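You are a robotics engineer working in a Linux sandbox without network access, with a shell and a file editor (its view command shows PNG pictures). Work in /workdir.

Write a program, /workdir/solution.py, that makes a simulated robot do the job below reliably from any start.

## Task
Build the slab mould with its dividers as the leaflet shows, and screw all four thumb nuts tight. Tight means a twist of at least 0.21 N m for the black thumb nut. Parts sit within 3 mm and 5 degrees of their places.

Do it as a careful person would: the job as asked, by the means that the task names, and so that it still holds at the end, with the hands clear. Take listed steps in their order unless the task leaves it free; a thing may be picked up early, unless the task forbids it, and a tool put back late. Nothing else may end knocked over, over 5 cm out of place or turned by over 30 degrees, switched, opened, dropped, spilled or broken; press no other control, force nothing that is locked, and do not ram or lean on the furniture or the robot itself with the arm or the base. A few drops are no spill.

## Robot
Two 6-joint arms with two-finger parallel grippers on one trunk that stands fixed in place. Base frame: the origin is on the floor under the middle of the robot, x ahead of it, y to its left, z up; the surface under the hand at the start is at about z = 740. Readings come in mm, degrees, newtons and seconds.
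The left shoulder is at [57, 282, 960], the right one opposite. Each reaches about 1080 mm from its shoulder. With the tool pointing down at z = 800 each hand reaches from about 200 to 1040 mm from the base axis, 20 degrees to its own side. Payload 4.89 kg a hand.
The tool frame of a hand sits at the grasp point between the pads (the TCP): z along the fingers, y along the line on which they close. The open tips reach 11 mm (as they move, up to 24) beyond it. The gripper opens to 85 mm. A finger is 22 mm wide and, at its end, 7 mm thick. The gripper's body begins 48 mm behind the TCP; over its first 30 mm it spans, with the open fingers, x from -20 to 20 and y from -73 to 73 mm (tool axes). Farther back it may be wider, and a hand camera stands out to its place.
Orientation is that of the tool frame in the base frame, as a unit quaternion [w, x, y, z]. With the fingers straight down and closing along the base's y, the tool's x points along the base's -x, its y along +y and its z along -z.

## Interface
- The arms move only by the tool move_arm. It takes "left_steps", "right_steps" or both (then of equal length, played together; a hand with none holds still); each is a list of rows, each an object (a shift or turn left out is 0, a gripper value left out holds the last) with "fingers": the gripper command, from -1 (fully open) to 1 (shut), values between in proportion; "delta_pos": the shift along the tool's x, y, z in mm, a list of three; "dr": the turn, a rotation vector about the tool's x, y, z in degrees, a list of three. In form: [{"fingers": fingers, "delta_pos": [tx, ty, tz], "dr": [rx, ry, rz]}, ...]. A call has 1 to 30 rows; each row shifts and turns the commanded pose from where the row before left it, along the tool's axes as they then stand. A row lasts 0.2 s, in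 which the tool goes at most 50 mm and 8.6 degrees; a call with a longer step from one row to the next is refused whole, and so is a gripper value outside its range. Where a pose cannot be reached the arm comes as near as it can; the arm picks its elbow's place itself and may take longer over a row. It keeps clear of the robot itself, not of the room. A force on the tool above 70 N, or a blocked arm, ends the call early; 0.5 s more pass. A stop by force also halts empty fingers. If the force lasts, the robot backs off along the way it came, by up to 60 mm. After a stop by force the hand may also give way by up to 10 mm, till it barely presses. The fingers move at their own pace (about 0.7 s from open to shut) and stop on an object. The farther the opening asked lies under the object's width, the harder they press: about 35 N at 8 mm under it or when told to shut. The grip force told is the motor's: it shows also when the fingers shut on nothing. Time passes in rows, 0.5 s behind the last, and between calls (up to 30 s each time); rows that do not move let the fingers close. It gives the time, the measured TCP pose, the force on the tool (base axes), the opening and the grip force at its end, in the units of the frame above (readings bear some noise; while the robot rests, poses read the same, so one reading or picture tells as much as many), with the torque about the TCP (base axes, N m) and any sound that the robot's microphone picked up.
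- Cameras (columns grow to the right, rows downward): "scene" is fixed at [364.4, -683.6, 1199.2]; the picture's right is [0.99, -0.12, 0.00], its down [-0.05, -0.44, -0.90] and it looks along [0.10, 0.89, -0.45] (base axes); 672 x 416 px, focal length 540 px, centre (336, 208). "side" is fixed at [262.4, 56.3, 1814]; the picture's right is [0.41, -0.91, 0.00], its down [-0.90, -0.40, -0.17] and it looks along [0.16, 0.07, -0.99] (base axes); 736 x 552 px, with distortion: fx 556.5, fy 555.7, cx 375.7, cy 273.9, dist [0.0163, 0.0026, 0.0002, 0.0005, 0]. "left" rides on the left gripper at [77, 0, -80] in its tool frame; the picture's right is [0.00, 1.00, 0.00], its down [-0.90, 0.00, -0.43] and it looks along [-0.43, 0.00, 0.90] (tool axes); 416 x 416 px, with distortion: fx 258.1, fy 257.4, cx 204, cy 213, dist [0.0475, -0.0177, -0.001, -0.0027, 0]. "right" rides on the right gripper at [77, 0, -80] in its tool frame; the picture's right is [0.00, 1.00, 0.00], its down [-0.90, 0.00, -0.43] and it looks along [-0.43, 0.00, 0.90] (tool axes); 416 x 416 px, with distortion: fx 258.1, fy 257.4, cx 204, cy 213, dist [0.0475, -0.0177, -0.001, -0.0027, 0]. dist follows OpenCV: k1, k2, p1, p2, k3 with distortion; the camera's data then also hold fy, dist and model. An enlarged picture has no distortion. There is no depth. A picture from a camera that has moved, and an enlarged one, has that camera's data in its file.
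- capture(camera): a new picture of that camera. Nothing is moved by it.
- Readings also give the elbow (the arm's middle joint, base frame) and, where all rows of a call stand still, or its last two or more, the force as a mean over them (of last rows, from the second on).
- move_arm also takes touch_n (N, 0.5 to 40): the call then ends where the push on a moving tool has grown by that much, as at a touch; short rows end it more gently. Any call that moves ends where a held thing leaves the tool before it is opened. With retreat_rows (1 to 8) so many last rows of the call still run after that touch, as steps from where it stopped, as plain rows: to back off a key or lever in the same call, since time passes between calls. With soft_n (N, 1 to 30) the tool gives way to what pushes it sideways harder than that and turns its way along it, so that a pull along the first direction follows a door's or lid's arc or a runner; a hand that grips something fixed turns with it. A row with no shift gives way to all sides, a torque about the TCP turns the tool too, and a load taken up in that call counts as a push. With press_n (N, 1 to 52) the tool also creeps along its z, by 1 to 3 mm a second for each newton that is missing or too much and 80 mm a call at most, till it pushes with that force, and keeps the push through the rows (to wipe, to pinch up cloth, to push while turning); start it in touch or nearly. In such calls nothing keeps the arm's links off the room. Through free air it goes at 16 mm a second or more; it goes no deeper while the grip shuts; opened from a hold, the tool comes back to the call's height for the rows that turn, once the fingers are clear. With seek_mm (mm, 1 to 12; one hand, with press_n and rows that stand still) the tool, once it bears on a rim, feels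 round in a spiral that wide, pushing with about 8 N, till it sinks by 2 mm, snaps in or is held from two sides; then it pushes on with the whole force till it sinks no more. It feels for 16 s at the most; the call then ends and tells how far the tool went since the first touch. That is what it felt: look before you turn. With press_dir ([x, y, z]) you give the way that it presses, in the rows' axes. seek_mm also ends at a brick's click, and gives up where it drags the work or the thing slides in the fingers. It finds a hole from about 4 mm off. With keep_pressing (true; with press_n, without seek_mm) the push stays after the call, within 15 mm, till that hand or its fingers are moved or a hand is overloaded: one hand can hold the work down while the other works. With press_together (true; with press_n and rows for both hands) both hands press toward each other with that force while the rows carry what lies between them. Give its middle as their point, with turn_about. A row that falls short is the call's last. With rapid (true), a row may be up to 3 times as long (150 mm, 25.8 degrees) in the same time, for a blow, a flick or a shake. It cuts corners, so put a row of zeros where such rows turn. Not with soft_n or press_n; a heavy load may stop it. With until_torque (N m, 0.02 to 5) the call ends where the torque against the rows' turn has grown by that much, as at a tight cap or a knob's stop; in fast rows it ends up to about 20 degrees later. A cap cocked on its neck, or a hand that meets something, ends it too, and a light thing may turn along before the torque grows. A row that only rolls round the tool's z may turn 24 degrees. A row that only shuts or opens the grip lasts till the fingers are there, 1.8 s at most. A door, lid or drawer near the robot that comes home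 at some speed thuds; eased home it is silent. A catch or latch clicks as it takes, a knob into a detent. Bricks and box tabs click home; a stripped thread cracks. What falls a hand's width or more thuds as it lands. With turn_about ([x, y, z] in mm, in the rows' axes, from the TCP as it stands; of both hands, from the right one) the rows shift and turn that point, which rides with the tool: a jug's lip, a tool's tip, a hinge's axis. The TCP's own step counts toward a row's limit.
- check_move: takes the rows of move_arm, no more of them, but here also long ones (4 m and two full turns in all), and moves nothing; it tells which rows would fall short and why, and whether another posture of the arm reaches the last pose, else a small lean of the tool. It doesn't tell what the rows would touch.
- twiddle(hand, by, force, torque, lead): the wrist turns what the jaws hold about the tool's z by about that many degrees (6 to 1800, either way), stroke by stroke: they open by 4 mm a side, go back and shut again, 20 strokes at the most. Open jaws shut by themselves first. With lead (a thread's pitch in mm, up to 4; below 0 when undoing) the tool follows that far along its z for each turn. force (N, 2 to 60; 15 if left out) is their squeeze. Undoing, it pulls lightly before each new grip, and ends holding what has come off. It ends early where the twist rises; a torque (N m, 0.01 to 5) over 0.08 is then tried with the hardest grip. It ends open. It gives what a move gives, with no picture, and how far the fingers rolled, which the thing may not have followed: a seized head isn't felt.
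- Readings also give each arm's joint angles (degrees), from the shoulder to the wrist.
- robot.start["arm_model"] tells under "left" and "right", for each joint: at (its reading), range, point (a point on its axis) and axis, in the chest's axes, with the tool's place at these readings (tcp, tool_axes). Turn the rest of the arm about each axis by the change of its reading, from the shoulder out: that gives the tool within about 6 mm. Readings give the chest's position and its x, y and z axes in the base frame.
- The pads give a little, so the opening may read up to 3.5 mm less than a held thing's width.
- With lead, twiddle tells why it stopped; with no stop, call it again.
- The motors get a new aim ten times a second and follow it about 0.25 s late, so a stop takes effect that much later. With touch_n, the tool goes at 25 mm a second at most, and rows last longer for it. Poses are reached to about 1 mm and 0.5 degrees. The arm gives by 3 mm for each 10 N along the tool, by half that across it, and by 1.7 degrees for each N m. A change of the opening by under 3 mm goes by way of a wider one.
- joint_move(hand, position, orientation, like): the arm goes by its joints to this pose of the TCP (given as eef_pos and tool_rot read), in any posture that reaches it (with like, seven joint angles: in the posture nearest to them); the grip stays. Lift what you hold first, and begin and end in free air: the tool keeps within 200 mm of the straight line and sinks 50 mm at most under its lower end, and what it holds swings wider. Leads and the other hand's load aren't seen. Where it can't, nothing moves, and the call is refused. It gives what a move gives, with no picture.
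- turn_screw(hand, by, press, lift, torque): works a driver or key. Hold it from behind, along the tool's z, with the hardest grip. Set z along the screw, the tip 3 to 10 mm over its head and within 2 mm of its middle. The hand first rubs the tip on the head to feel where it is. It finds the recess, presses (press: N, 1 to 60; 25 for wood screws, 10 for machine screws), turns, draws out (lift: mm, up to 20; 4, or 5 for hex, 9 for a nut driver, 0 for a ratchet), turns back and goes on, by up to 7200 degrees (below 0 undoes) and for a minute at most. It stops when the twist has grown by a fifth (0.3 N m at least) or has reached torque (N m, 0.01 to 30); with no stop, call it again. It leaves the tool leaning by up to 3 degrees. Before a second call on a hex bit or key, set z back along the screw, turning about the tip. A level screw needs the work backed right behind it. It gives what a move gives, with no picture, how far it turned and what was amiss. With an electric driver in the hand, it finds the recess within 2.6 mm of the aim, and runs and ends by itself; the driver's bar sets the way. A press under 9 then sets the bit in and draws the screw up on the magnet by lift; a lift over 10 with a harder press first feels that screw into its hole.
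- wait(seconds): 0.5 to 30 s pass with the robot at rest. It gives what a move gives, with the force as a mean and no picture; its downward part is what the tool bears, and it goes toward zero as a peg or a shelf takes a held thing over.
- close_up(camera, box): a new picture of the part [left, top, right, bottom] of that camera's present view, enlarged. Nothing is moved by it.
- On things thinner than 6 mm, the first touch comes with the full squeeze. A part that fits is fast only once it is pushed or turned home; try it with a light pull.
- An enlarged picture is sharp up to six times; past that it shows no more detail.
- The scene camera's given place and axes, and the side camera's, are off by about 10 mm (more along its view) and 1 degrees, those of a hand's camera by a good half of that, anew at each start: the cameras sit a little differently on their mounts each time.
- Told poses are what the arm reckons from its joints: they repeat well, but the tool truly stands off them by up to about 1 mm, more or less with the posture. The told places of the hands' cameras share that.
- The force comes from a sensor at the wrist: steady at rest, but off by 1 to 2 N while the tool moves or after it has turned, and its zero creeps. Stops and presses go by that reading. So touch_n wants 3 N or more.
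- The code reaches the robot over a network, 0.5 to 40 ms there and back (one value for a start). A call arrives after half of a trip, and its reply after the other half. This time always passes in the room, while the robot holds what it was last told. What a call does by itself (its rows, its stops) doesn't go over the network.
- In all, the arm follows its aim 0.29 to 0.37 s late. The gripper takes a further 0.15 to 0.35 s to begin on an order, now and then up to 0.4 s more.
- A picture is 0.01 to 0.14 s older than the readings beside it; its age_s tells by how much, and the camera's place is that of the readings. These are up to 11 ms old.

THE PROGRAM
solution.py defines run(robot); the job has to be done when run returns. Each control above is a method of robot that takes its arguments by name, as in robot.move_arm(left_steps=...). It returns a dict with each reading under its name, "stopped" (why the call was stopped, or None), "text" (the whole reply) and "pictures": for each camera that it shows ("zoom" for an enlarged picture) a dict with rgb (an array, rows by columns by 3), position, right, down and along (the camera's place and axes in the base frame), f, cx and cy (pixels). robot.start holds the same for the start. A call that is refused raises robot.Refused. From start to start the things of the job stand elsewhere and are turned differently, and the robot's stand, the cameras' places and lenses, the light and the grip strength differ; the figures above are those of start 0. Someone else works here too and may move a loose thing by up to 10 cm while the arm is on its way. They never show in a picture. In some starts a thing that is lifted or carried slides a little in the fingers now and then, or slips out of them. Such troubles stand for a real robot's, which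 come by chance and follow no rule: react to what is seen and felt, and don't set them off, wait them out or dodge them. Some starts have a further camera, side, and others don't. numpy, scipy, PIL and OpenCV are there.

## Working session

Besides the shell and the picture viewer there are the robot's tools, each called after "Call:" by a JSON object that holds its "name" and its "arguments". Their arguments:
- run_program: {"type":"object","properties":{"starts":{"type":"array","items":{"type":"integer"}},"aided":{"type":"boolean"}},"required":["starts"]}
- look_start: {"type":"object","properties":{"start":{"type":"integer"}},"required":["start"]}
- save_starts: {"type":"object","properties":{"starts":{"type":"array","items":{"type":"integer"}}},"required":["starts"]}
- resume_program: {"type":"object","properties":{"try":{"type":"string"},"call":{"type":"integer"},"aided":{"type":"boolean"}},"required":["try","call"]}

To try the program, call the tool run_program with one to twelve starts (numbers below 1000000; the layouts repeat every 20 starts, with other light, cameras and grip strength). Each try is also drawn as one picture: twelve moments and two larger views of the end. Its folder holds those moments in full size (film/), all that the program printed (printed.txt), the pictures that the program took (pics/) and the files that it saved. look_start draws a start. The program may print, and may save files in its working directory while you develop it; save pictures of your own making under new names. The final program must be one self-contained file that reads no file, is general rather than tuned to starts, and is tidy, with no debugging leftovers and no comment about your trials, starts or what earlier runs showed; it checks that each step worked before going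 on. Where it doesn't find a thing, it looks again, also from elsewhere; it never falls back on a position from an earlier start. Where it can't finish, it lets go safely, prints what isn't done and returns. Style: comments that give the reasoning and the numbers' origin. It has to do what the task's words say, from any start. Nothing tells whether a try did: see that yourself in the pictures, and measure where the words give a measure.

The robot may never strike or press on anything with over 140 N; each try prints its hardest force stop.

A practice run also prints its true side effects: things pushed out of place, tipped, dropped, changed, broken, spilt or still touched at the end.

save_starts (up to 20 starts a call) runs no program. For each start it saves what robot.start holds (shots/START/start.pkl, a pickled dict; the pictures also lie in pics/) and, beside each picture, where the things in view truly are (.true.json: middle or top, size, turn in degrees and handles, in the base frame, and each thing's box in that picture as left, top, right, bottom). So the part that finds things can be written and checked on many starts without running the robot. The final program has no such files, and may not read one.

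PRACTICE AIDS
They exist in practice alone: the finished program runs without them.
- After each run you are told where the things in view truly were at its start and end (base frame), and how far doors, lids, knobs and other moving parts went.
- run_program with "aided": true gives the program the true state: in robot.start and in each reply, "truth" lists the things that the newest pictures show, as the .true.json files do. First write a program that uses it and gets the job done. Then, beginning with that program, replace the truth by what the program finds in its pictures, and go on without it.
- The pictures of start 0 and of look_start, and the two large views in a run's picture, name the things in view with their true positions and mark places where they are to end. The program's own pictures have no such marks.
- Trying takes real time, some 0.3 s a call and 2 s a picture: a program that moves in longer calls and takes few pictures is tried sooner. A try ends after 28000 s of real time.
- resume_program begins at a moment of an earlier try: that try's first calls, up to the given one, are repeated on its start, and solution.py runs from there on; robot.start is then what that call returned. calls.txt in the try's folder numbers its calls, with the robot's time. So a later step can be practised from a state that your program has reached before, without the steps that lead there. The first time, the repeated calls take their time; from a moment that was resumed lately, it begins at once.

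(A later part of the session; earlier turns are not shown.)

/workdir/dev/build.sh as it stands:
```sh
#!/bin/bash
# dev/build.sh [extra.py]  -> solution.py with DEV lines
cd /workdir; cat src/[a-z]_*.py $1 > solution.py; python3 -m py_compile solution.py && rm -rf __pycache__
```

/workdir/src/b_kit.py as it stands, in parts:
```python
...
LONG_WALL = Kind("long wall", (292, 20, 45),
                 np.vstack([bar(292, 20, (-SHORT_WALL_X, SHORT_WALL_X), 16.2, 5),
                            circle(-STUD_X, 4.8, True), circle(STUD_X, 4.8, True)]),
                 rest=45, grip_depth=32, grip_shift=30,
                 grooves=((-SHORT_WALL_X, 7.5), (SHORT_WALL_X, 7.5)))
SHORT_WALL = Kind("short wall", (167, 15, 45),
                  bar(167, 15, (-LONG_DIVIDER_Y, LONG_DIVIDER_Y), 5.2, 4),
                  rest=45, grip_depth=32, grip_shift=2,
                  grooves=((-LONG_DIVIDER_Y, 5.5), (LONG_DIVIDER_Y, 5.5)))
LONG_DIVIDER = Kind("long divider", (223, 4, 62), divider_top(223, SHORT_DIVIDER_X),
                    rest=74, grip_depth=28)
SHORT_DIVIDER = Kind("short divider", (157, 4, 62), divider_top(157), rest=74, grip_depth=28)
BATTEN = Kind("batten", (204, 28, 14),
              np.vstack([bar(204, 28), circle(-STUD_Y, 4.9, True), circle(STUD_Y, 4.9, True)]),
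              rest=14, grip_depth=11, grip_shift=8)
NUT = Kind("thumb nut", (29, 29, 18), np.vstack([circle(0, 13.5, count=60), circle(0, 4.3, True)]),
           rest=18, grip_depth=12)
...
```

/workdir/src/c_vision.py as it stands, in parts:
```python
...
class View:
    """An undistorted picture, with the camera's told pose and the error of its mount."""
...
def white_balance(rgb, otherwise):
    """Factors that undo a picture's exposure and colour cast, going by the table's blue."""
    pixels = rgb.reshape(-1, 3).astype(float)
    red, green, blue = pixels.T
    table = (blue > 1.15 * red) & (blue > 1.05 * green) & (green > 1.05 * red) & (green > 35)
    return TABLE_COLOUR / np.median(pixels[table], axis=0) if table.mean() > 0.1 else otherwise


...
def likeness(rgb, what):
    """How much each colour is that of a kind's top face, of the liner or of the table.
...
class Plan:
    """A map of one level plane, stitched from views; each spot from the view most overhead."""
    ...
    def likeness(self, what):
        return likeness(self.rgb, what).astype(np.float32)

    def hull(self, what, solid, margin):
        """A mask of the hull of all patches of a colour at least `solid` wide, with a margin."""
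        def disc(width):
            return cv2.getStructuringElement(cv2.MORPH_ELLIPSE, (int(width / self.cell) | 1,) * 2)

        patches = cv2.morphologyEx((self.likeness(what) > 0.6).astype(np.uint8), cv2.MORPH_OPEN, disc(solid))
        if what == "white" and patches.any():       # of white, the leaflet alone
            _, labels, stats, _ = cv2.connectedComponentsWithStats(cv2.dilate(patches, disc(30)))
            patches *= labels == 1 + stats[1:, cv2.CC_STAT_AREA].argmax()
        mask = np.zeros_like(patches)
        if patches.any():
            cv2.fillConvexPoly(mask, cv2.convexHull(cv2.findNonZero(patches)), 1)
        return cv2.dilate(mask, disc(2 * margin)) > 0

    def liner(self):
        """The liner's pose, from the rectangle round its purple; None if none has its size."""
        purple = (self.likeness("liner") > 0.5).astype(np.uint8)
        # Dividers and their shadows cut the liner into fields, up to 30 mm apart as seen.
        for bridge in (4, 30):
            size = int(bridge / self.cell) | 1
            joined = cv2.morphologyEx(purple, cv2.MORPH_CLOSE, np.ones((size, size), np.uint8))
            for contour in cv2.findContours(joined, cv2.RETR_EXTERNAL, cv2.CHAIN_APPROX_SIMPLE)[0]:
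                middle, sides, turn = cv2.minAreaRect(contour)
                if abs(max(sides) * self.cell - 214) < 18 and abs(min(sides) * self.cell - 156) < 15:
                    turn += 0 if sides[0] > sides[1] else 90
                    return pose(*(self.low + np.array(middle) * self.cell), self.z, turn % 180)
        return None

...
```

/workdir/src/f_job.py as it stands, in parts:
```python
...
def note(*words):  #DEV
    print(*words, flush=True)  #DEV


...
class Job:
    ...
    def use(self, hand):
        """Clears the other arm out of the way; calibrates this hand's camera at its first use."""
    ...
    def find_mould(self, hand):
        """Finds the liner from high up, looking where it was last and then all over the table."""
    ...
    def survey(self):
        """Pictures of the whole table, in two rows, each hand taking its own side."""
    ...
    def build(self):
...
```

```bash
cd /workdir && cat src/d_fit.py src/e_hand.py
```

```text
# ---------------------------------------------------------------------------- fitting outlines

# Which of a pose's six numbers (shift x, y, z; turn about x, y, z) a fit may change.
SHIFT, LEVEL, LEVEL_AND_HEIGHT, IN_FINGERS = (0, 1), (0, 1, 5), (0, 1, 2, 5), (0, 1, 2, 4, 5)


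class Edges:
    """What one view shows across an outline, `reach` to either side of each of its points.

    strength tells, per point and offset, how sharply the colour leaves that of the top face.
    """

    def __init__(self, view, frame, outline, what, reach):
        points = apply(frame, outline[:, :3])
        camera = view.camera[:3, 3]
        self.pixel = float(np.median(np.linalg.norm(points - camera, axis=1))) / view.focal
        step = max(self.pixel / 2, reach / 80)
        blur = max(1.2 * self.pixel, step)
        count = int((reach + 3 * blur) / step) + 1
        self.offsets = np.arange(-count, count + 1) * step
        normals = outline[:, 3:] @ frame[:3, :2].T
        lines = points[:, None] + self.offsets[:, None] * normals[:, None]
        sideways = np.cross(normals, frame[:3, 2])[:, None]
        rgb = np.mean([view.colours(lines + s * sideways) for s in (-0.3, 0, 0.3)], axis=0)
        seen = np.isfinite(rgb).all(axis=(1, 2))
        self.outline, rgb = outline[seen], rgb[seen]
        self.rays = (points[seen] - camera) @ frame[:3, :3]
        self.strength = np.zeros(rgb.shape[:2], np.float32)
        if seen.any():
            like = likeness(rgb, what)
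            top = np.median(rgb[like >= 0.9 * np.percentile(like, 95)], axis=0)
            # The difference saturates, so that the top's own edge beats stronger ones beyond it.
            away = 130 * np.tanh(np.linalg.norm(rgb - top, axis=-1) / 130)
            away = cv2.GaussianBlur(away, (6 * int(blur / step) + 3, 1), blur / step)
            self.strength = np.gradient(away, axis=1) * (2.5 * blur / step)    # a step's height
            self.strength[:, np.abs(self.offsets) > reach] = 0

    def levers(self):
        """How far each edge point seems to move along its normal, per mm and degree of the part."""
        normals = self.outline[:, 3:]
        parallax = -np.sum(normals * self.rays[:, :2], axis=1) / self.rays[:, 2]
        shift = np.c_[normals, parallax]
        return np.c_[shift, np.radians(np.cross(self.outline[:, :3], shift))]

    def peaks(self):
        """Each point's strongest edge: its offset, and whether it stands out from the grain."""
        rows = np.arange(len(self.strength))
        best = 1 + self.strength[:, 1:-1].argmax(axis=1)
        before, peak, after = (self.strength[rows, best + k] for k in (-1, 0, 1))
        between = 0.5 * (after - before) / np.maximum(2 * peak - before - after, 1e-6)
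        return self.offsets[best] + between * (self.offsets[1] - self.offsets[0]), peak > 12


def vote(edges, search, turns):
    """The level shift and turn, within `search` mm, that lays the outline on the most edges."""
    cell = search / 12
    span = max(np.abs(e.outline[:, :2]).max() for e in edges)
    grid = np.arange(-12, 13) * cell
    steps = np.array(list(itertools.product(grid, grid, np.degrees(grid[::2] / span) if turns else [0.0])))
    votes = np.zeros(len(steps))
    for e in edges:
        step = e.offsets[1] - e.offsets[0]
        strength = cv2.dilate(np.maximum(e.strength, 0), np.ones((1, int(cell / step) | 1), np.uint8))
        strength += cv2.blur(strength, (int(2 * cell / step) | 1, 1))
        index = np.rint((steps @ e.levers()[:, LEVEL].T - e.offsets[0]) / step).astype(int)
        votes += strength[np.arange(len(strength)), np.clip(index, 0, len(e.offsets) - 1)].sum(axis=1)
    x, y, turn = steps[votes.argmax()]
    return pose(x, y, yaw=turn)


class Fit:
    """The pose at which an outline lies on the edges that the views show.

    With `search`, the guess may be off by that many mm. matches holds, per view, the outline's
    rows that found their edge and that edge's offsets. along and across are the shares that
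    did so, of the points in view that fix the part's x and its y.
    """

    def __init__(self, views, frame, outline, what, free, search=0.0, reach=1.5):
        self.pose, self.matches, self.along, self.across = frame, [], 0.0, 0.0

        def measure(distance):
            found = [(view, Edges(view, self.pose, outline, what, distance)) for view in views]
            return [(view, e) for view, e in found if len(e.outline)]

        if search:
            edges = [e for _, e in measure(1.3 * search)]
            if not edges:
                return
            self.pose = self.pose @ vote(edges, search, 5 in free)
        for distance in (reach, reach, max(1.0, reach / 2), max(0.8, reach / 3)):
            found = measure(distance)
            if not found:
                return
            levers = np.vstack([e.levers()[:, free] for _, e in found])
            offsets, clear = map(np.concatenate, zip(*[e.peaks() for _, e in found]))
            pixel = np.concatenate([np.full(len(e.outline), e.pixel) for _, e in found])
            slack = 0.15 + 0.3 * pixel      # rounded edges, and the picture's resolution
            step = np.zeros(len(free))
            for spread in (6, 4, 2, 1, 1, 1):
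                weight = clear / slack ** 2 / (1 + ((offsets - levers @ step) / (spread * slack)) ** 2) ** 2
                normal = levers.T @ (levers * weight[:, None]) + 0.5 * np.eye(len(free))
                step = np.linalg.solve(normal, levers.T @ (weight * offsets))
            full = np.zeros(6)
            full[list(free)] = step
            before, self.pose = self.pose, self.pose @ nudge(full)
        good = clear & (np.abs(offsets - levers @ step) < 2.5 * slack)
        rows = np.vstack([e.outline for _, e in found])
        lengthwise = np.abs(rows[:, 3]) > 0.7
        self.along = good[lengthwise].sum() / max(lengthwise.sum(), 6)
        self.across = good[~lengthwise].sum() / max(np.sum(~lengthwise), 6)
        spots = apply(before, rows[:, :3] + offsets[:, None] * np.c_[rows[:, 3:], np.zeros(len(rows))])
        owner = np.concatenate([np.full(len(e.outline), k) for k, (_, e) in enumerate(found)])
        self.matches = [(view, rows[good & (owner == k)], spots[good & (owner == k)])
                        for k, (view, _) in enumerate(found)]

    def sure(self, share=0.5):
        return min(self.along, self.across) >= share

    def __str__(self):  #DEV
        return f"{show(self.pose)} along {self.along:.2f} across {self.across:.2f}"  #DEV


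def near(outline, point, radius):
    return outline[np.linalg.norm(outline[:, :2] - point[:2], axis=1) < radius]


def solve_mount(sightings, mount, liner):
    """The camera mount's error and the liner's pose that best explain all sightings of it.

    A sighting is (told camera pose, outline rows, their directions in the camera's frame).
    """
    def misses(values):
        result = []
        for told, rows, rays in sightings:
            camera = inv(liner @ pose(*values[6:])) @ told @ nudge(values[:6])
            rays = rays @ camera[:3, :3].T
            hits = camera[:3, 3] - rays * (camera[2, 3] / rays[:, 2:])
            result.append(np.sum((hits[:, :2] - rows[:, :2]) * rows[:, 3:], axis=1))
        # The mount is off by some 6 mm and 0.6 degrees; this holds it while views are few.
        return np.concatenate(result + [0.1 * values[:6] / [6, 6, 6, 0.6, 0.6, 0.6]])

    first = np.r_[mount[:3, 3], Rotation.from_matrix(mount[:3, :3]).as_rotvec(degrees=True), np.zeros(4)]
    solution = least_squares(misses, first, loss="soft_l1", f_scale=0.4)
    return nudge(solution.x[:6]), liner @ pose(*solution.x[6:]), float(np.median(np.abs(solution.fun)))


# ---------------------------------------------------------------------------- the hands
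# A hand's frame is its tool frame turned so that z points up from the fingers: it equals the
# base's axes when the fingers point down and the camera is on the robot's side.

TOOL_AXES = np.diag([-1.0, 1.0, -1.0])
CAMERA_ON_HAND = np.array([[0, 0.9028, 0.4301, -77], [1, 0, 0, 0], [0, 0.4301, -0.9028, 80], [0, 0, 0, 1]])
CAMERA_LEAN = 25.5          # pitching the hand by this much makes its camera look straight down
PICTURE_SIZE = 416
FULL_GAP = 85.0
TIP_REACH = 24.0            # of the fingertips beyond the TCP, at openings under 40 mm
WRIST_HEIGHT = 242.0        # of the wrist over the TCP, from the arm's model
WRIST_OFFSET = 127.0        # of the wrist from the arm's plane, from the arm's model


class Hand:
    def __init__(self, robot, side):
        self.robot, self.side = robot, side
        self.outward = 1 if side == "left" else -1
        self.axis = np.array(robot.start["chest position"]) + robot.start["arm_model"][side]["point"][0]
        self.mount, self.gains, self.calibrated = np.eye(4), np.ones(3), False
        self._read(robot.start)
        self.aim = self.pose        # the commanded pose, which the rows of a call start from

    def _read(self, reply):
        w, x, y, z = reply[self.side + "_tool_rot"]
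        self.pose = np.eye(4)
        self.pose[:3, :3] = Rotation.from_quat([x, y, z, w]).as_matrix() @ TOOL_AXES
        self.pose[:3, 3] = reply[self.side + "_eef_pos"]
        self.gap = reply[self.side + "_finger_gap"]
        self.force = np.array(reply[self.side + "_force"])
        self.torque = np.array(reply[self.side + "_wrist_torque"])
        self.reply = reply

    def stretch(self, goal):
        """The level distance from the arm's axis to its wrist; its links allow up to 900 mm."""
        return float(np.linalg.norm(apply(goal, [0, 0, WRIST_HEIGHT])[:2] - self.axis[:2]))

    def can_roll_to(self, goal):
        """Whether the last joint, with its range of 170 degrees either way, allows this yaw."""
        dx, dy = goal[:2, 3] - self.axis[:2]
        heading = math.degrees(math.atan2(dy, dx))
        heading += self.outward * math.degrees(math.asin(min(1.0, WRIST_OFFSET / math.hypot(dx, dy))))
        return abs(yaw_of(goal)) < 125 and abs(yaw_of(goal) - heading) < 155

    def follow(self, path, still=2, gap=None, **options):
        """Moves through poses, a row each, and rests for `still` rows. False if it was stopped."""
        rows = []
        for here, there in zip([self.aim] + path, path):
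            step = inv(here) @ there
            turn = Rotation.from_matrix(step[:3, :3]).as_rotvec(degrees=True)
            rows.append({"delta_pos": (TOOL_AXES @ step[:3, 3]).tolist(), "dr": (TOOL_AXES @ turn).tolist()})
        rows += [{"delta_pos": [0, 0, 0]} for _ in range(still)]
        if gap is not None:
            rows[0]["fingers"] = 1 - 2 * gap / FULL_GAP
        for first in range(0, len(rows), 30):
            self._read(self.robot.move_arm(**{self.side + "_steps": rows[first:first + 30]}, **options))
            if self.reply["stopped"]:
                note("stopped:", self.reply["stopped"])  #DEV
                self.aim = self.pose
                return False
        self.aim = path[-1] if path else self.aim
        return True

    def line(self, start, goal, speed=45.0, eased=True):
        """Poses from start to goal, `speed` mm a row. Yaw goes through 0, never through 180."""
        first, last = np.r_[start[:3, 3], angles(start)], np.r_[goal[:3, 3], angles(goal)]
        rows = max(np.linalg.norm(last[:3] - first[:3]) / speed, np.abs(last[3:] - first[3:]).sum() / 8.0)
        steps = np.ones(max(1, math.ceil(rows)))
        if eased and rows > 0.4:
            steps = np.r_[0.3, 0.6, steps[1:], 0.6, 0.3]
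        return [pose(*(first + share * (last - first))) for share in np.cumsum(steps) / steps.sum()]

    def go(self, *goals, speed=45.0, gap=None):
        """Moves through free air, by straight lines; raises Trouble if it does not get there."""
        path = []
        for goal in goals:
            path += self.line(path[-1] if path else self.aim, goal, speed)
        if not self.follow(path, gap=gap):
            raise Trouble(f"the {self.side} arm was stopped on its way: {self.reply['stopped']}")
        # Poses are reached to 1 mm and half a degree; more shows that the aim was lost track of.
        for retry in (True, False):
            miss = inv(goals[-1]) @ self.pose
            if np.linalg.norm(miss[:3, 3]) < 1.8 and np.abs(angles(miss)).max() < 0.8:
                return
            note("missed by", show(miss))  #DEV
            self.aim = self.pose
            if retry and np.linalg.norm(miss[:3, 3]) < 12:
                self.follow(self.line(self.aim, goals[-1], speed))
            elif np.linalg.norm(miss[:3, 3]) > 4:
                raise Trouble(f"the {self.side} arm cannot reach {np.round(goals[-1][:3, 3])}")

    def travel(self, goal, over, gap=None):
        """Goes to a pose by a way that keeps the TCP at least as high as `over` while it moves level."""
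        goals = [goal]
        if apart(self.aim, goal) > 8 or abs(yaw_of(self.aim) - yaw_of(goal)) > 8:
            goals = [at_height(self.aim, over)] if self.aim[2, 3] < over - 1 else []
            goals += [at_height(goal, over), goal] if goal[2, 3] < over - 1 else [goal]
        self.go(*goals, gap=gap)

    def align(self, goal, points, tolerance):
        """Goes to a pose so that points that ride with the hand are within tolerance, level.

        The arm aims in steps of 1 mm and half a degree, on a grid that lies differently after
        each larger move. So the hand backs off and comes in again until the rest is small.
        """
        for attempt in range(9):
            miss = np.abs(apply(inv(goal) @ self.pose, points) - points)[:, :2].max()
            note("  align", attempt, f"{miss:.2f}", show(inv(goal) @ self.pose))  #DEV
            if miss < tolerance + 0.04 * attempt:
                return
            # Part of each miss is taken as an error in the reckoned aim, the rest as the grid's.
            error = inv(self.aim) @ self.pose
            self.aim = self.aim @ pose(*(0.4 * np.r_[error[:3, 3], angles(error)]))
            self.follow([goal @ pose(1.5, 1.5, 4, yaw=2.0), goal])

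    def feel_down(self, to_z, speed, touch=4.0):
        """Goes straight down, `speed` mm a row, till it touches. True if it did."""
        return not self.follow(self.line(self.aim, at_height(self.aim, to_z), speed, eased=False),
                               still=0, touch_n=touch)

    def open_to(self, gap):
        self._read(self.robot.move_arm(**{self.side + "_steps": [{"fingers": 1 - 2 * gap / FULL_GAP}]}))

    def _picture(self, box):
        return self.robot.close_up(camera=self.side, box=box)["pictures"]["zoom"]

    def look(self):
        """The whole picture. It is asked for as an enlargement, since these have no distortion."""
        picture = self._picture([0, 0, PICTURE_SIZE, PICTURE_SIZE])
        self.gains = white_balance(picture["rgb"], self.gains)
        return View(picture, self.mount, self.gains)

    def zoom(self, points, margin):
        """An enlarged picture of the points, with a margin in mm round them."""
        lens = self.robot.start["pictures"][self.side]
        local = apply(inv(self.pose @ CAMERA_ON_HAND @ self.mount), np.atleast_2d(points))
        depth = np.maximum(local[:, 2:], 20.0)
        slopes = local[:, :2] / depth
        slopes *= 1 + lens["dist"][0] * np.sum(slopes ** 2, axis=1, keepdims=True)
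        pixels, rim = slopes * lens["f"] + [lens["cx"], lens["cy"]], margin * lens["f"] / depth
        low = np.clip((pixels - rim).min(axis=0), 0, PICTURE_SIZE)
        high = np.clip((pixels + rim).max(axis=0), 0, PICTURE_SIZE)
        # Enlargements are sharp up to six times.
        size = math.ceil(min(max(np.max(high - low), PICTURE_SIZE / 6), PICTURE_SIZE))
        left, top = (int(c) for c in np.clip((low + high - size) / 2, 0, PICTURE_SIZE - size))
        return View(self._picture([left, top, left + size, top + size]), self.mount, self.gains)

    def over(self, point, height, yaw=0.0, pitch=0.0, ahead=0.0, aside=0.0):
        """The hand's pose with its camera `height` over a point, which lies `ahead` and `aside` of it."""
        goal = pose(*point, yaw) @ pose(-ahead, -aside, height, pitch=pitch)
        return goal @ pose(*-(CAMERA_ON_HAND @ self.mount)[:3, 3])
```

```bash
cd /workdir && cat src/f_job.py
```

```text
# ---------------------------------------------------------------------------- the job

def show(frame):  #DEV
    return "[%.2f %.2f %.2f | %.2f %.2f %.2f]" % (*frame[:3, 3], *angles(frame))  #DEV


def note(*words):  #DEV
    print(*words, flush=True)  #DEV


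MAP_LOW, MAP_HIGH = (170.0, -680.0), (930.0, 840.0)     # the table as far as the arms reach
REACH = 870.0               # Hand.stretch up to which the arm still has room to move


class Seat:
    """A place on the mould: the part's pose there, in the mould's frame, and what guides it in.

    A guide is (pose of a part that is there already, its kind, a point in that part's frame):
    the middle of a groove or slot. A stud is (pose of its tip, None, its middle).
    """

    def __init__(self, name, kind, place, guides, entry):
        self.name, self.kind, self.place, self.guides = name, kind, place, guides
        self.entry = entry      # the height at which the part's foot meets the guides

    def poses(self):
        """A part without grooves fits either way round."""
        return [self.place] if self.kind.grooves else [self.place, self.place @ pose(yaw=180)]


def leaflet():
    """The seats, in one list for each step of the leaflet."""
    def stud(x, y):
        return pose(x * STUD_X, y * STUD_Y, STUD_TOP), None, np.zeros(3)

    def guide(seat, point):
        local = apply(inv(seat.place), [*point, seat.place[2, 3]])
        return seat.place, seat.kind, local

    long_walls = [Seat(f"{name} long wall", LONG_WALL, pose(0, y * STUD_Y, WALL_TOP, 90 + 90 * y),
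                       [stud(-1, y), stud(1, y)], STUD_TOP) for y, name in ((-1, "far"), (1, "near"))]
    short_walls = [Seat(f"{name} short wall", SHORT_WALL, pose(x * SHORT_WALL_X, 0, WALL_TOP, 90 * x),
                        [guide(wall, (x * SHORT_WALL_X, y * (STUD_Y - 7.5))) for wall, y in zip(long_walls, (-1, 1))],
                        WALL_TOP) for x, name in ((-1, "right"), (1, "left"))]
    long_dividers = [Seat(f"{name} long divider", LONG_DIVIDER, pose(0, y * LONG_DIVIDER_Y, DIVIDER_TOP),
                          [guide(wall, (x * (SHORT_WALL_X - 5.5), y * LONG_DIVIDER_Y))
                           for wall, x in zip(short_walls, (-1, 1))],
                          WALL_TOP) for y, name in ((-1, "far"), (1, "near"))]
    short_dividers = [Seat(f"short divider {k + 1}", SHORT_DIVIDER, pose(x, 0, DIVIDER_TOP, 90),
                           [guide(divider, (x, divider.place[1, 3])) for divider in long_dividers],
                           DIVIDER_TOP) for k, x in enumerate(SHORT_DIVIDER_X)]
    batten_top = WALL_TOP + BATTEN.height
    battens = [Seat(f"{name} batten", BATTEN, pose(x * STUD_X, 0, batten_top, 90),
                    [stud(x, -1), stud(x, 1)], STUD_TOP) for x, name in ((-1, "right"), (1, "left"))]
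    nuts = [Seat(f"{depth} {side} thumb nut", NUT, pose(x * STUD_X, y * STUD_Y, batten_top + NUT.height, 90),
                 [stud(x, y)], STUD_TOP)
            for x, side in ((-1, "right"), (1, "left")) for y, depth in ((-1, "far"), (1, "near"))]
    return [long_walls, short_walls, long_dividers, short_dividers, battens, nuts]


class Held:
    """A part in a hand: its pose in the hand's frame, and how the camera saw it when gripped."""

    def __init__(self, hand, kind, place):
        self.hand, self.kind = hand, kind
        self.in_hand = inv(hand.pose) @ place
        # The camera sees the part from beside the fingers to some 85 mm behind them.
        x = apply(self.in_hand, kind.outline[:, :3])[:, 0]
        self.outline = kind.outline if kind is NUT else kind.outline[(x < -16) & (x > -100)]

    def pictures(self):
        points = apply(self.hand.pose @ self.in_hand, self.outline[:, :3])
        return [self.hand.zoom(points, 4)]

    def hand_pose(self, view):
        return view.told @ inv(CAMERA_ON_HAND)

    def measure_gripped(self):
        """Measures the part as it stands gripped, when its height is still known."""
        views = self.pictures()
        hand = self.hand_pose(views[0])
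        fit = Fit(views, self.hand.pose @ self.in_hand, self.outline, self.kind, SHIFT if self.kind is NUT else LEVEL, search=4)
        note("  gripped", fit, "in hand", show(inv(hand) @ fit.pose))  #DEV
        self.in_hand = inv(hand) @ fit.pose
        loose = Fit(views, fit.pose, self.outline, self.kind, self.free())
        note("  loose", show(inv(hand) @ loose.pose))  #DEV
        self.bias = inv(loose.pose) @ fit.pose
        return fit.sure()

    def free(self):
        return (0, 1, 2) if self.kind is NUT else IN_FINGERS

    def measure(self):
        views = self.pictures()
        hand = self.hand_pose(views[0])
        fit = Fit(views, hand @ self.in_hand, self.outline, self.kind, self.free(), search=3)
        seen = inv(hand) @ fit.pose @ self.bias
        note("  held change", show(inv(self.in_hand) @ seen), f"{fit.along:.2f} {fit.across:.2f} gap", self.hand.gap)  #DEV
        return seen


class Job:
    def __init__(self, robot):
        self.robot = robot
        self.left, self.right = Hand(robot, "left"), Hand(robot, "right")
        self.active = None
        self.mould = None
        self.overview = []
        self.guesses = {}
        self.steps = leaflet()
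        self.done = []

    @property
    def table(self):
        return self.mould[2, 3] - LINER_OVER_TABLE

    @property
    def clear(self):
        """The height of the TCP at which open fingers pass over all parts, nuts on the studs too."""
        return self.table + 145

    # ------------------------------------------------------------------------ looking round

    def park(self, hand):
        # The left wrist stands out 200 mm, toward a wall some 780 mm left of the mould.
        y = min(520.0, (self.mould[1, 3] if self.mould is not None else 0.0) + 430) if hand is self.left else -520.0
        hand.travel(pose(420, y, 1040), over=max(hand.aim[2, 3], 950), gap=FULL_GAP)

    def use(self, hand):
        """Clears the other arm out of the way; calibrates this hand's camera at its first use."""
        if self.active is not hand:
            self.park(self.left if hand is self.right else self.right)
            self.active = hand
        if self.mould is not None and not hand.calibrated:
            self.calibrate(hand)
        return hand

    def look_down(self, hand, x, y):
        """A picture from 420 mm over the table; it covers some 320 by 600 mm."""
        hand.travel(hand.over((x, y, 740.0), 420, pitch=12), over=950, gap=FULL_GAP)
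        return hand.look()

    def find_mould(self, hand):
        """Finds the liner from high up, looking where it was last and then all over the table."""
        spots = [(540, 90), (420, -60), (420, 300), (660, 300), (660, -60)]
        if self.mould is not None:
            spots.insert(0, (self.mould[0, 3] + 10, self.mould[1, 3]))
        z = 740.0 + LINER_OVER_TABLE if self.mould is None else self.mould[2, 3]
        for x, y in spots:
            x = min(x, hand.axis[0] + math.sqrt(max(740 ** 2 - (y - hand.axis[1]) ** 2, 300 ** 2)))
            view = self.look_down(hand, x, y)
            guess = Plan([view], z, MAP_LOW, MAP_HIGH, 2.0).liner()
            if guess is not None:
                fit = Fit([view], guess, LINER_OUTLINE, "liner", LEVEL, search=8, reach=5)
                note("mould", fit)  #DEV
                self.mould = fit.pose
                return
        raise Trouble("the mould base is not to be seen")

    def calibrate(self, hand):
        """Finds how the hand's camera really sits, from views of the liner at many poses.

        Heights tell the camera's lean, yaws its place beside the fingers, pitches its place
        along them. The poses change little by little, so each view is foreseen well enough.
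        """
        self.find_mould(hand)
        turn = yaw_of(self.mould) - 90
        corners = [(x, y, 0) for x in (-107, 107) for y in (-78, 78)]
        sightings = []
        for yaw, pitch, height in ((0, 0, 400), (0, 0, 220), (0, -20, 240), (30, 10, 260), (80, 0, 230),
                                   (80, 0, 380), (0, 14, 260), (-80, 0, 380), (-80, 0, 230)):
            ahead = height * math.tan(math.radians(14 - 0.9 * pitch))
            goal = hand.over(self.mould[:3, 3], height, turn + yaw, pitch, ahead)
            excess = max(0.0, hand.stretch(goal) - 820)     # a stretched arm looks from nearer itself
            goal[:2, 3] -= excess * (goal[:2, 3] - hand.axis[:2]) / np.linalg.norm(goal[:2, 3] - hand.axis[:2])
            hand.travel(goal, over=self.clear)
            rough = Fit([hand.look()], self.mould, LINER_OUTLINE, "liner", LEVEL_AND_HEIGHT, search=12, reach=7)
            views = [hand.zoom(apply(rough.pose, corner), 30) for corner in corners]
            fit = Fit(views, rough.pose, LINER_OUTLINE, "liner", range(6), reach=3)
            for view, rows, spots in fit.matches:
                sightings.append((view.told, rows, apply(inv(view.camera), spots)))
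            hand.mount, self.mould, miss = solve_mount(sightings, hand.mount, self.mould)
            note("calib", yaw, pitch, height, fit, "| mount", show(hand.mount), show(self.mould), f"{miss:.3f}")  #DEV
        if miss > 0.5:
            raise Trouble(f"the {hand.side} camera's views of the liner do not agree")
        hand.calibrated = True

    def survey(self):
        """Pictures of the whole table, in two rows, each hand taking its own side."""
        self.overview, self.guesses = [], {}
        middle = self.mould[1, 3]
        for hand in sorted((self.left, self.right), key=lambda h: h is not self.active):
            self.use(hand)
            near_y, far_y = (middle + 150, middle + 400) if hand is self.left else (middle - 160, middle - 400)
            for x, y in ((650, near_y), (400, near_y), (400, far_y), (650, far_y)):
                self.overview.append(self.look_down(hand, x, y))

    def open_table(self, plan, kind):
        """Where loose parts can be: on the table, not on the mould and not on the leaflet."""
        local = np.abs(apply(inv(self.mould), plan.points))
        off_mould = (local[..., 0] > 152) | (local[..., 1] > 110)
        # The table's rim is of the long walls' wood; other parts may lie over it.
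        table = plan.hull("table", 10, 0 if kind is LONG_WALL else 24)
        return table & off_mould

    def guesses_for(self, kind):
        if kind not in self.guesses:
            plan = Plan(self.overview, self.table + kind.rest, MAP_LOW, MAP_HIGH, 2.0)
            found = plan.find(kind, self.open_table(plan, kind) & ~plan.hull("white", 24, 4))
            note("guesses", kind.name, [(round(s, 2), show(p)) for s, p in found])  #DEV
            self.guesses[kind] = [place for _, place in found]
        return self.guesses[kind]

    def inspect(self, hand, kind, guess):
        """Looks straight down on a part. Its exact pose, or None if none stands thereabouts."""
        for _ in range(3):
            yaw = wrap(yaw_of(guess), 180) if kind is not NUT else 0.0
            height = 290 if kind is LONG_WALL else 250
            pitch = 18 if kind is not NUT else 10
            guess = at_height(guess, self.table + kind.rest)
            goal = hand.over(guess[:3, 3], height, yaw, pitch)
            if hand.stretch(goal) > REACH - 30:
                goal = hand.over(guess[:3, 3], height, yaw, 0, ahead=0.35 * height)
            hand.travel(goal, over=self.clear, gap=FULL_GAP)
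            plan = Plan([hand.look()], guess[2, 3], guess[:2, 3] - 260, guess[:2, 3] + 260, 1.5)
            found = plan.find(kind, self.open_table(plan, kind))
            found = [(score - apart(place, guess) / 150, place) for score, place in found if score > 0.35]
            if not found:
                return None
            place = max(found, key=lambda item: item[0])[1]
            note("inspect", kind.name, show(guess), "->", show(place))  #DEV
            if apart(place, guess) < 15 and (kind is NUT or abs(wrap(yaw_of(place) - yaw, 180)) < 8):
                break
            guess = place
        ends = [(x * kind.length / 2, 0, 0) for x in (-1, 0, 1)]
        views = [hand.zoom(apply(place, ends[k:k + 2]), kind.width / 2 + 8) for k in ((0, 1) if kind is not NUT else (0,))]
        if kind is NUT:
            views = [hand.zoom(place[:3, 3], 25)]
        fits = [Fit(views, place @ pose(yaw=turn), kind.outline, kind, SHIFT if kind is NUT else LEVEL, search=5)
                for turn in ((0, 180) if kind.grooves else (0,))]
        note("  fits", *fits)  #DEV
        best = max(fits, key=lambda fit: fit.along + fit.across)
        return best.pose if best.sure() else None

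    # ------------------------------------------------------------------------ picking up

    def grip_pose(self, kind, place, turn):
        return place @ pose(yaw=turn) @ pose(-kind.grip_shift, 0, TIP_REACH - kind.grip_depth)

    def choose_hand(self, guess, seats):
        """The hand that has to stretch least for a part and the nearest of its seats."""
        def stretch(hand):
            return max(hand.stretch(guess), min(hand.stretch(self.mould @ seat.place) for seat in seats))

        if self.active is not None and stretch(self.active) < 780:
            return self.active
        return min((self.left, self.right), key=stretch)

    def choose_grip(self, hand, kind, place, seats):
        """(turn of the hand on the part, seat, part's pose in it) with the least wrist roll; or None."""
        options = []
        for turn in (0, 180):
            for order, seat in enumerate(seats):
                for target in seat.poses():
                    grips = [self.grip_pose(kind, frame, turn) for frame in (place, self.mould @ target)]
                    if all(hand.can_roll_to(grip) and hand.stretch(grip) < REACH for grip in grips):
                        cost = sum(abs(yaw_of(grip)) for grip in grips) + 200 * order
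                        options.append((cost, turn, seat, target))
        return min(options, key=lambda option: option[0])[1:] if options else None

    def pick(self, hand, kind, place, turn):
        """Grips a part and lifts it clear. None if it was not there any more or was missed."""
        hover = kind.grip_depth + 12
        hand.travel(raised(self.grip_pose(kind, place, turn), hover), over=self.clear, gap=kind.width + 13)
        # Someone may have moved the part meanwhile, so it is looked at once more.
        held = Held(hand, kind, place)
        fit = Fit(held.pictures(), place, held.outline, kind, SHIFT if kind is NUT else LEVEL, search=5)
        note("  hover", fit, "moved", show(inv(place) @ fit.pose))  #DEV
        if not fit.sure():
            return None
        place = fit.pose
        grip = self.grip_pose(kind, place, turn)
        hand.go(raised(grip, hover))
        hand.align(raised(grip, hover), np.array([[-30, 0, -TIP_REACH], [30, 0, -TIP_REACH]]), 0.5)
        if hand.feel_down(grip[2, 3], 5, touch=6):
            hand.go(raised(grip, hover))
            return None
        hand.open_to(0)
        note("  gap", hand.gap, "force", hand.force)  #DEV
        held = Held(hand, kind, place)
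        if not (kind.width - 4 < hand.gap < kind.width + 2 and held.measure_gripped()):
            hand.open_to(kind.width + 13)
            hand.go(raised(grip, hover))
            return None
        return held

    def carry_height(self, held):
        """The TCP's height at which the part's foot passes 30 mm over the nuts on the studs."""
        return self.table + 130 + held.kind.height - held.in_hand[2, 3]

    def lift(self, held):
        hand = held.hand
        hand.follow(hand.line(hand.aim, raised(hand.aim, 24), 6, eased=False), still=0)
        hand.go(at_height(hand.aim, self.carry_height(held)), speed=30)
        held.measure()

    # ------------------------------------------------------------------------ fitting in

    def measure_seat(self, held, seat, target):
        """Where the part has to go, from its guides as the holding hand's camera sees them."""
        hand = held.hand
        level = self.mould @ target @ inv(held.in_hand)
        yaw = yaw_of(level)
        heading = pose(*level[:3, 3], yaw)
        # The held part hides a strip below the camera, so the hand stands off toward the middle.
        side = 1 if apply(inv(heading), self.mould[:3, 3])[1] < 0 else -1
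        aside = 0 if held.kind is NUT else side * (22 + 1.3 * held.kind.width)
        expected, seen = [], []
        for frame, kind, point in seat.guides:
            frame = self.mould @ frame
            spot = apply(frame, point)
            height = self.carry_height(held) + 85 - spot[2]
            ahead = np.clip(apply(inv(heading), spot)[0] + 77, 10, 0.42 * height)
            hand.travel(hand.over(spot, height, yaw, 0, ahead, aside), over=self.carry_height(held))
            outline = STUD_TIP_OUTLINE if kind is None else near(kind.outline, point, 22)
            fit = Fit([hand.zoom(spot, 26)], frame, outline, kind or "white", SHIFT, search=5)
            note("  guide", fit, "off", show(inv(frame) @ fit.pose))  #DEV
            if not fit.sure(0.4):
                return None
            expected.append(spot)
            seen.append(apply(fit.pose, point))
        expected, seen = np.array(expected), np.array(seen)
        turn = 0.0
        if len(seen) == 2:
            (ex, ey, _), (sx, sy, _) = expected[1] - expected[0], seen[1] - seen[0]
            turn = wrap(math.degrees(math.atan2(sy, sx) - math.atan2(ey, ex)))
            note("  span", round(math.hypot(sx, sy) - math.hypot(ex, ey), 2), "turn", round(turn, 2))  #DEV
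        return pose(*seen.mean(axis=0), turn) @ pose(*-expected.mean(axis=0)) @ self.mould @ target

    def insert(self, held, seat, place):
        hand, kind = held.hand, held.kind
        goal = place @ inv(held.in_hand)
        travel = seat.entry - (seat.place[2, 3] - kind.height)      # from first touch to seated
        start = raised(goal, travel + 4)
        hand.travel(start, over=self.carry_height(held))
        feet = apply(held.in_hand, [(x * kind.length / 2, 0, -kind.height) for x in (-1, 1)])
        hand.align(start, feet, 0.4)
        before = hand.force
        for to_z, speed in ((goal[2, 3] + max(travel - 5, 0), 1.0), (goal[2, 3] + 3, 3.0), (goal[2, 3] - 4, 1.0)):
            if to_z < hand.aim[2, 3] - 1:
                touched = hand.feel_down(to_z, speed)
                note("  down", touched, show(inv(goal) @ hand.pose), "force", hand.force - before)  #DEV
                if touched:
                    break
        held.measure()
        return hand.pose[2, 3] - goal[2, 3] < 1.5

    def release(self, held):
        hand = held.hand
        hand.open_to(held.kind.width + 10)
        hand.go(raised(hand.aim, held.kind.grip_depth + 10), speed=15)

    def check(self, hand, seat, target):
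        kind = seat.kind
        yaw = yaw_of(hand.aim)
        hand.travel(hand.over(self.mould[:3, 3], 330, yaw, 0, ahead=70), over=self.clear, gap=FULL_GAP)
        view = hand.look()
        corners = [(x, y, 0) for x in (-107, 107) for y in (-78, 78)]
        views = [hand.zoom(apply(self.mould, corner), 50) for corner in corners]
        fit = Fit(views, self.mould, LINER_OUTLINE, "liner", LEVEL, search=5)
        note("  mould", fit)  #DEV
        if fit.sure(0.3):
            self.mould = fit.pose
        fit = Fit(views, self.mould @ target, kind.outline, kind, LEVEL_AND_HEIGHT, search=4)
        note("  placed", show(inv(self.mould @ target) @ fit.pose), fit.along, fit.across)  #DEV

    def place_one(self, seats):
        kind = seats[0].kind
        guess = self.guesses_for(kind).pop(0)
        hand = self.use(self.choose_hand(guess, seats))
        place = self.inspect(hand, kind, guess)
        if place is None:
            raise Trouble("not there")
        if kind is NUT:
            place = pose(*place[:3, 3])
        turn, seat, target = self.choose_grip(hand, kind, place, seats)
        note("==", seat.name, hand.side, "t", hand.reply["time"])  #DEV
        held = self.pick(hand, kind, place, turn)
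        if held is None:
            raise Trouble("missed")
        self.lift(held)
        place = self.measure_seat(held, seat, target)
        if place is None:
            raise Trouble("no guides")
        held.measure()
        if kind is NUT:
            self.screw(held, seat, place)
        else:
            if not self.insert(held, seat, place):
                raise Trouble("not in")
            self.release(held)
            self.check(hand, seat, target)
        self.done.append(seat.name)

    def build(self):
        self.find_mould(self.use(self.left))
        self.use(self.left)
        self.survey()
        for step in self.steps:
            while seats := [seat for seat in step if seat.name not in self.done]:
                self.place_one(seats)


def run(robot):
    try:
        Job(robot).build()
    except Trouble as trouble:
        print("Not done:", trouble)
```

View /workdir/start0/pics/000_side.png

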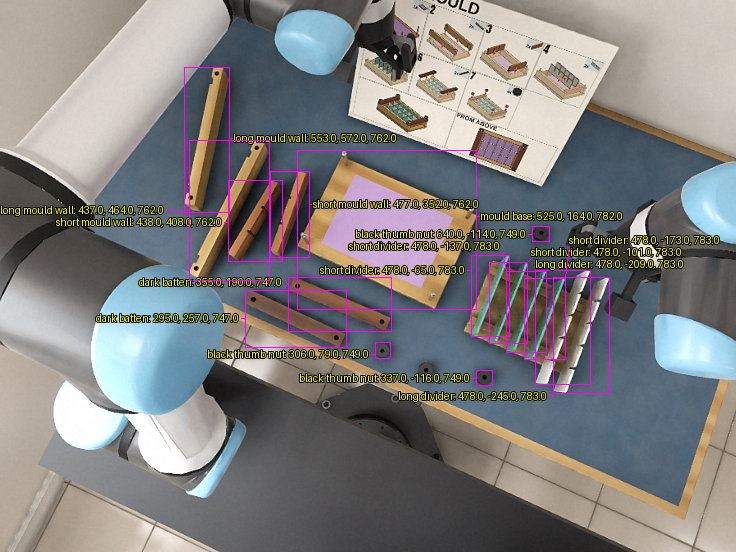

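```bash
cd /workdir && ls; ls dev runs; cat dev/tile.py; cat dev/t_survey.py; cat dev/summ.py
```

```text
dev
pics
runs
shots
solution.py
src
start0
view
dev:
build.sh
calib.py
cols.py
explib.py
meas.py
mont.py
ramp.py
summ.py
t_survey.py
tile.py

runs:
002_start0
003_start0
004_start0
005_start0
006_start0
007_start0
008_start10
008_start2
008_start7
008_start9
import sys,cv2,numpy as np
out=sys.argv[1]; cols=int(sys.argv[2]); size=int(sys.argv[3])
ims=[]
for f in sys.argv[4:]:
    im=cv2.imread(f); s=size/max(im.shape[:2]); im=cv2.resize(im,None,fx=s,fy=s,interpolation=cv2.INTER_CUBIC if s>1 else cv2.INTER_AREA)
    cv2.putText(im,f.split('/')[-1][:-4],(3,14),0,0.45,(0,255,255),1)
    ims.append(im)
H=max(i.shape[0] for i in ims);W=max(i.shape[1] for i in ims)
ims=[cv2.copyMakeBorder(i,0,H-i.shape[0],0,W-i.shape[1],0) for i in ims]
while len(ims)%cols: ims.append(np.zeros_like(ims[0]))
cv2.imwrite(out,np.vstack([np.hstack(ims[i:i+cols]) for i in range(0,len(ims),cols)]))
import pickle,sys,json,glob,time
exec(''.join(open('/workdir/src/'+f).read() for f in('a_geometry.py','b_kit.py','c_vision.py')))
NAMES={'long mould wall':LONG_WALL,'short mould wall':SHORT_WALL,'long divider':LONG_DIVIDER,'short divider':SHORT_DIVIDER,'dark batten':BATTEN,'black thumb nut':NUT}
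ims=[]
for s in (2,7,9,10):
    log=pickle.load(open(f'runs/008_start{s}/log.pkl','rb'))
    T=list({(t['name'],tuple(t['centre'])):t for f in glob.glob(f'shots/{s}/pics/*.true.json') for t in json.load(open(f))['things']}.values())
    views=[View(z,np.eye(4)) for _,z,_ in log]
    P=Plan(views,757,(180,-620),(920,820),2.0); B=P.liner(); print(s,'liner',B[:3,3],yaw_of(B))
    for kind in NAMES.values():
        t0=time.time(); P=Plan(views,740+kind.rest,(180,-620),(920,820),2.0)
        loc=np.abs(apply(inv(B),P.points)); ok=P.table_top()&((loc[...,0]>152)|(loc[...,1]>110))
        F=P.find(kind,ok)
        tr=np.array([t['centre'][:2] for t in T if NAMES.get(t['name']) is kind])
        print('  ',kind.name,[(round(sc,2),int(np.linalg.norm(tr-p[:2,3],axis=1).min())) for sc,p in F],round(time.time()-t0,1))
        if kind is LONG_WALL: ims.append(np.nan_to_num(P.rgb).clip(0,255).astype('u1').transpose(1,0,2)[::-1,::-1,::-1])
cv2.imwrite('view/a.png',np.vstack([np.hstack(ims[:2]),np.hstack(ims[2:])]))
import json,glob,pickle,numpy as np
for s in range(20):
    st=pickle.load(open(f'shots/{s}/start.pkl','rb'))
    th={}
    for f in glob.glob(f'shots/{s}/pics/*.true.json'):
        for t in json.load(open(f))['things']:
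            th[(t['name'],tuple(t['centre']))]=t
    print('== start',s,list(st['pictures']),'chest',st['chest position'],st['chest axes'][0],'L',st['left_eef_pos'],st['left_tool_rot'],'R',st['right_eef_pos'],st['right_tool_rot'])
    for k in sorted(th):
        t=th[k]; print('   ',t['name'],t['centre'],t['size'],t['yaw'],t['tilt'], {a:b for a,b in t.items() if a not in('name','centre','size','yaw','tilt','box','foot_top_z')} or '')
```

```bash
cd /workdir && python3 - <<'E'
import re
s=open('src/c_vision.py').read()
old=s[s.index('    def hull(self'):s.index('    def liner(self)')]
new='''    def _disc(self, width):
        return cv2.getStructuringElement(cv2.MORPH_ELLIPSE, (int(width / self.cell) | 1,) * 2)

    def _patches(self, what, solid):
        """A mask of the patches of a colour that are at least `solid` wide."""
        return cv2.morphologyEx((self.likeness(what) > 0.6).astype(np.uint8), cv2.MORPH_OPEN, self._disc(solid))

    def _hull(self, patches, margin):
        mask = np.zeros_like(patches)
        if patches.any():
            cv2.fillConvexPoly(mask, cv2.convexHull(cv2.findNonZero(patches)), 1)
        return cv2.dilate(mask, self._disc(2 * margin)) > 0

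    def table(self, margin):
        """A mask of the table's blue top with all that stands on it, and a margin round it."""
        return self._hull(self._patches("table", 10), margin)

    def leaflet(self):
        """A mask of the leaflet: the largest group of broad white patches over the table."""
        patches = self._patches("white", 20) * self.table(0)
        if patches.any():
            count, labels = cv2.connectedComponents(cv2.dilate(patches, self._disc(70)))
            patches *= labels == np.bincount(labels[patches > 0], minlength=count).argmax()
        return self._hull(patches, 8)

'''
s=s.replace(old,new)
open('src/c_vision.py','w').write(s)
s=open('src/f_job.py').read()
s=s.replace('table = plan.hull("table", 10, 0 if kind is LONG_WALL else 24)','table = plan.table(0 if kind is LONG_WALL else 24)')
s=s.replace('~plan.hull("white", 24, 4)','~plan.leaflet()')
open('src/f_job.py','w').write(s)
E
cat > dev/t_survey.py <<'E'
import pickle,sys,json,glob,time
exec(''.join(open('/workdir/src/'+f).read() for f in('a_geometry.py','b_kit.py','c_vision.py')))
ims=[]
for s in (2,7,9,10):
    log=pickle.load(open(f'runs/008_start{s}/log.pkl','rb'))
    views=[View(z,np.eye(4),white_balance(z['rgb'],np.ones(3))) for _,z,_ in log]
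    P=Plan(views,740+74,(170,-680),(930,840),2.0)
    im=np.nan_to_num(P.rgb).clip(0,255).astype('u1').copy()
    for m,c in((P.leaflet(),(255,0,0)),(P.table(24),(0,255,0))):
        cv2.drawContours(im,cv2.findContours(m.astype('u1'),0,1)[0],-1,c,1)
    ims.append(im.transpose(1,0,2)[::-1,::-1,::-1])
cv2.imwrite('view/a.png',np.vstack([np.hstack(ims[:2]),np.hstack(ims[2:])]))
E
python3 dev/t_survey.py && dev/build.sh
```

```text
(no output)
```

View /workdir/view/a.png

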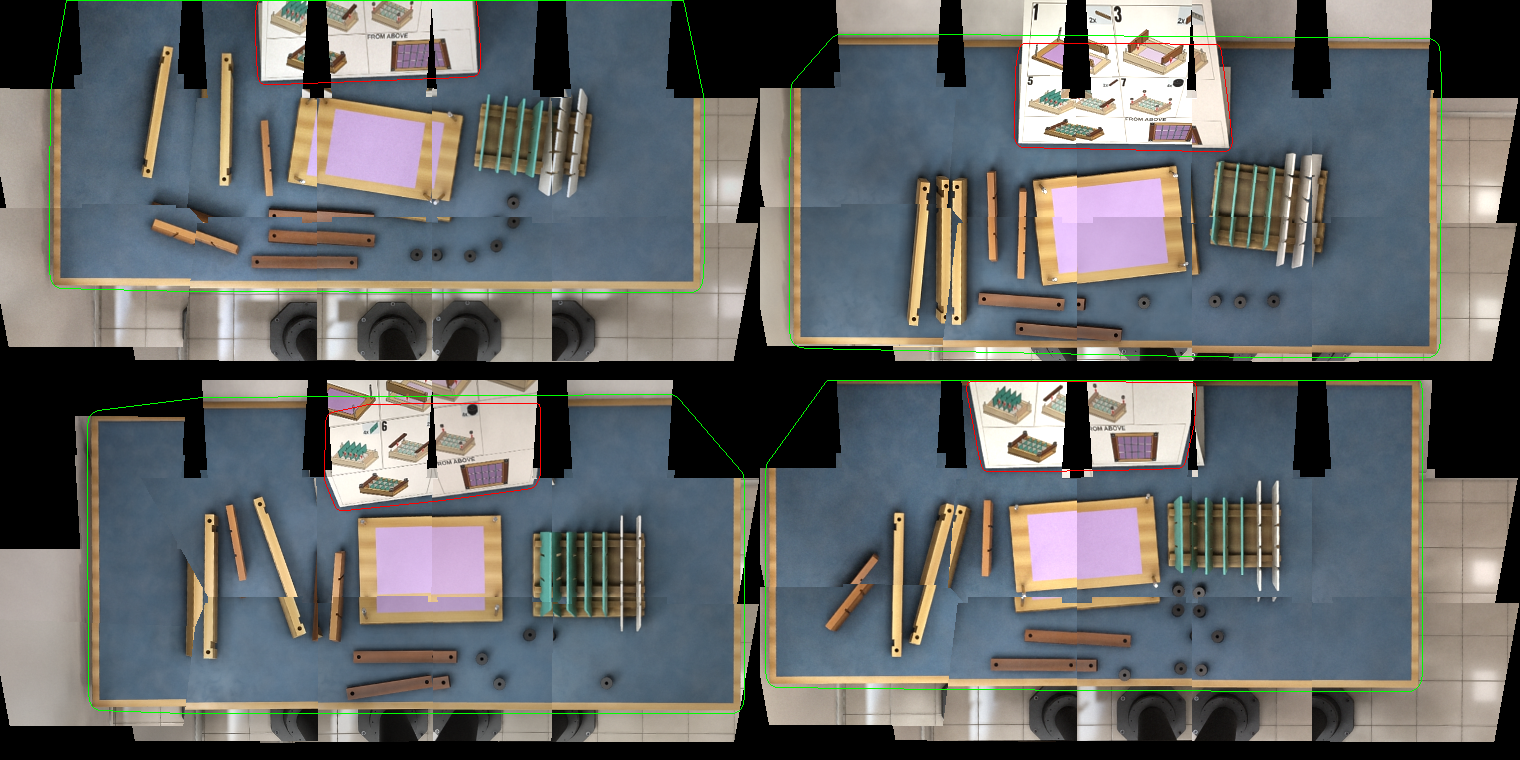

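```bash
cd /workdir && head -5 runs/008_start2/calls.txt | cut -c1-200; tail -2 runs/008_start2/calls.txt | cut -c1-200
cat > dev/harness.py <<'E'


# ============ DEV harness: counts calls, saves state, resumes
import pickle, os, traceback, json as _json
class _Counting:
    def __init__(self, robot, n=0):
        self._r, self.n, self.start, self.Refused = robot, n, robot.start, robot.Refused
    def __getattr__(self, name):
        f = getattr(self._r, name)
        def call(**kw):
            self.n += 1
            r = f(**kw)
            if name == "twiddle" or _CFG.get("verbose"):
                if name != "close_up": note("   [%d] %s" % (self.n, name), r["text"][:600].replace("\n", " | "))
            return r
        return call
_CFG = _json.load(open("/workdir/dev/cfg.json"))
def _pack(o):
    if isinstance(o, View):
        return ("View", dict(o.__dict__, rgb=o.rgb.astype(np.float16)))
    return o
def _save(job):
    kinds = {k.name: v for k, v in job.guesses.items()}
    hands = {h.side: {k: v for k, v in h.__dict__.items() if k not in ("robot", "reply")} for h in (job.left, job.right)}
    rest = {k: v for k, v in job.__dict__.items() if k not in ("robot", "left", "right", "active", "guesses", "overview", "steps")}
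    st = dict(hands=hands, guesses=kinds, overview=[_pack(v)[1] for v in job.overview], rest=rest, active=job.active.side,
              n=job.robot.n, start={k: job.robot.start[k] for k in ("arm_model", "chest position")},
              lens={s: {k: v for k, v in job.robot.start["pictures"][s].items() if k != "rgb"} for s in ("left", "right")})
    pickle.dump(st, open("state_%d.pkl" % job.robot.n, "wb"))
    note("#### saved at call", job.robot.n, "done", len(job.done), "t", job.active.reply["time"])
def _load(robot, path):
    st = pickle.load(open(path, "rb"))
    robot.n = st["n"]
    first = dict(robot.start); first.update(st["start"]); first["pictures"] = st["lens"]
    r = robot._r.wait(seconds=0.5); robot.n += 1
    for k, v in r.items():
        if k != "pictures": first.setdefault(k, v)
    robot.start = first
    job = Job(robot)
    for h in (job.left, job.right):
        h.__dict__.update(st["hands"][h.side])
    job.__dict__.update(st["rest"]); job.active = getattr(job, st["active"])
    names = {k.name: k for k in (LONG_WALL, SHORT_WALL, LONG_DIVIDER, SHORT_DIVIDER, BATTEN, NUT)}
    job.guesses = {names[k]: v for k, v in st["guesses"].items()}
    for d in st["overview"]:
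        v = View.__new__(View); v.__dict__.update(d); v.rgb = v.rgb.astype(np.float32); job.overview.append(v)
    return job
_place_one = Job.place_one
def _wrapped(self, *a):
    if _CFG.get("save", True): _save(self)
    if len(self.done) >= _CFG.get("stop_after", 99): raise SystemExit
    return _place_one(self, *a)
Job.place_one = _wrapped
def run(robot):
    robot = _Counting(robot)
    try:
        job = _load(robot, _CFG["resume"]) if _CFG.get("resume") else Job(robot)
        if _CFG.get("exec"):
            exec(open(_CFG["exec"]).read(), dict(globals(), job=job, robot=robot))
        else:
            job.work()
    except SystemExit:
        pass
    except Exception:
        note(traceback.format_exc())
E
python3 - <<'E'
s=open('/workdir/src/f_job.py').read()
s=s.replace('''    def build(self):
        self.find_mould(self.use(self.left))
        self.use(self.left)
        self.survey()
''','''    def work(self):
        if not self.overview:
            self.find_mould(self.use(self.left))
            self.use(self.left)
            self.survey()
''').replace('Job(robot).build()','Job(robot).work()')
open('/workdir/src/f_job.py','w').write(s)
E
echo '{}' > dev/cfg.json; dev/build.sh dev/harness.py
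```

```text
1 2.4 s move_arm
2 2.4 s close_up
3 5.1 s move_arm
4 5.1 s close_up
5 8.2 s move_arm
19 20.3 s move_arm
20 20.3 s close_up
```

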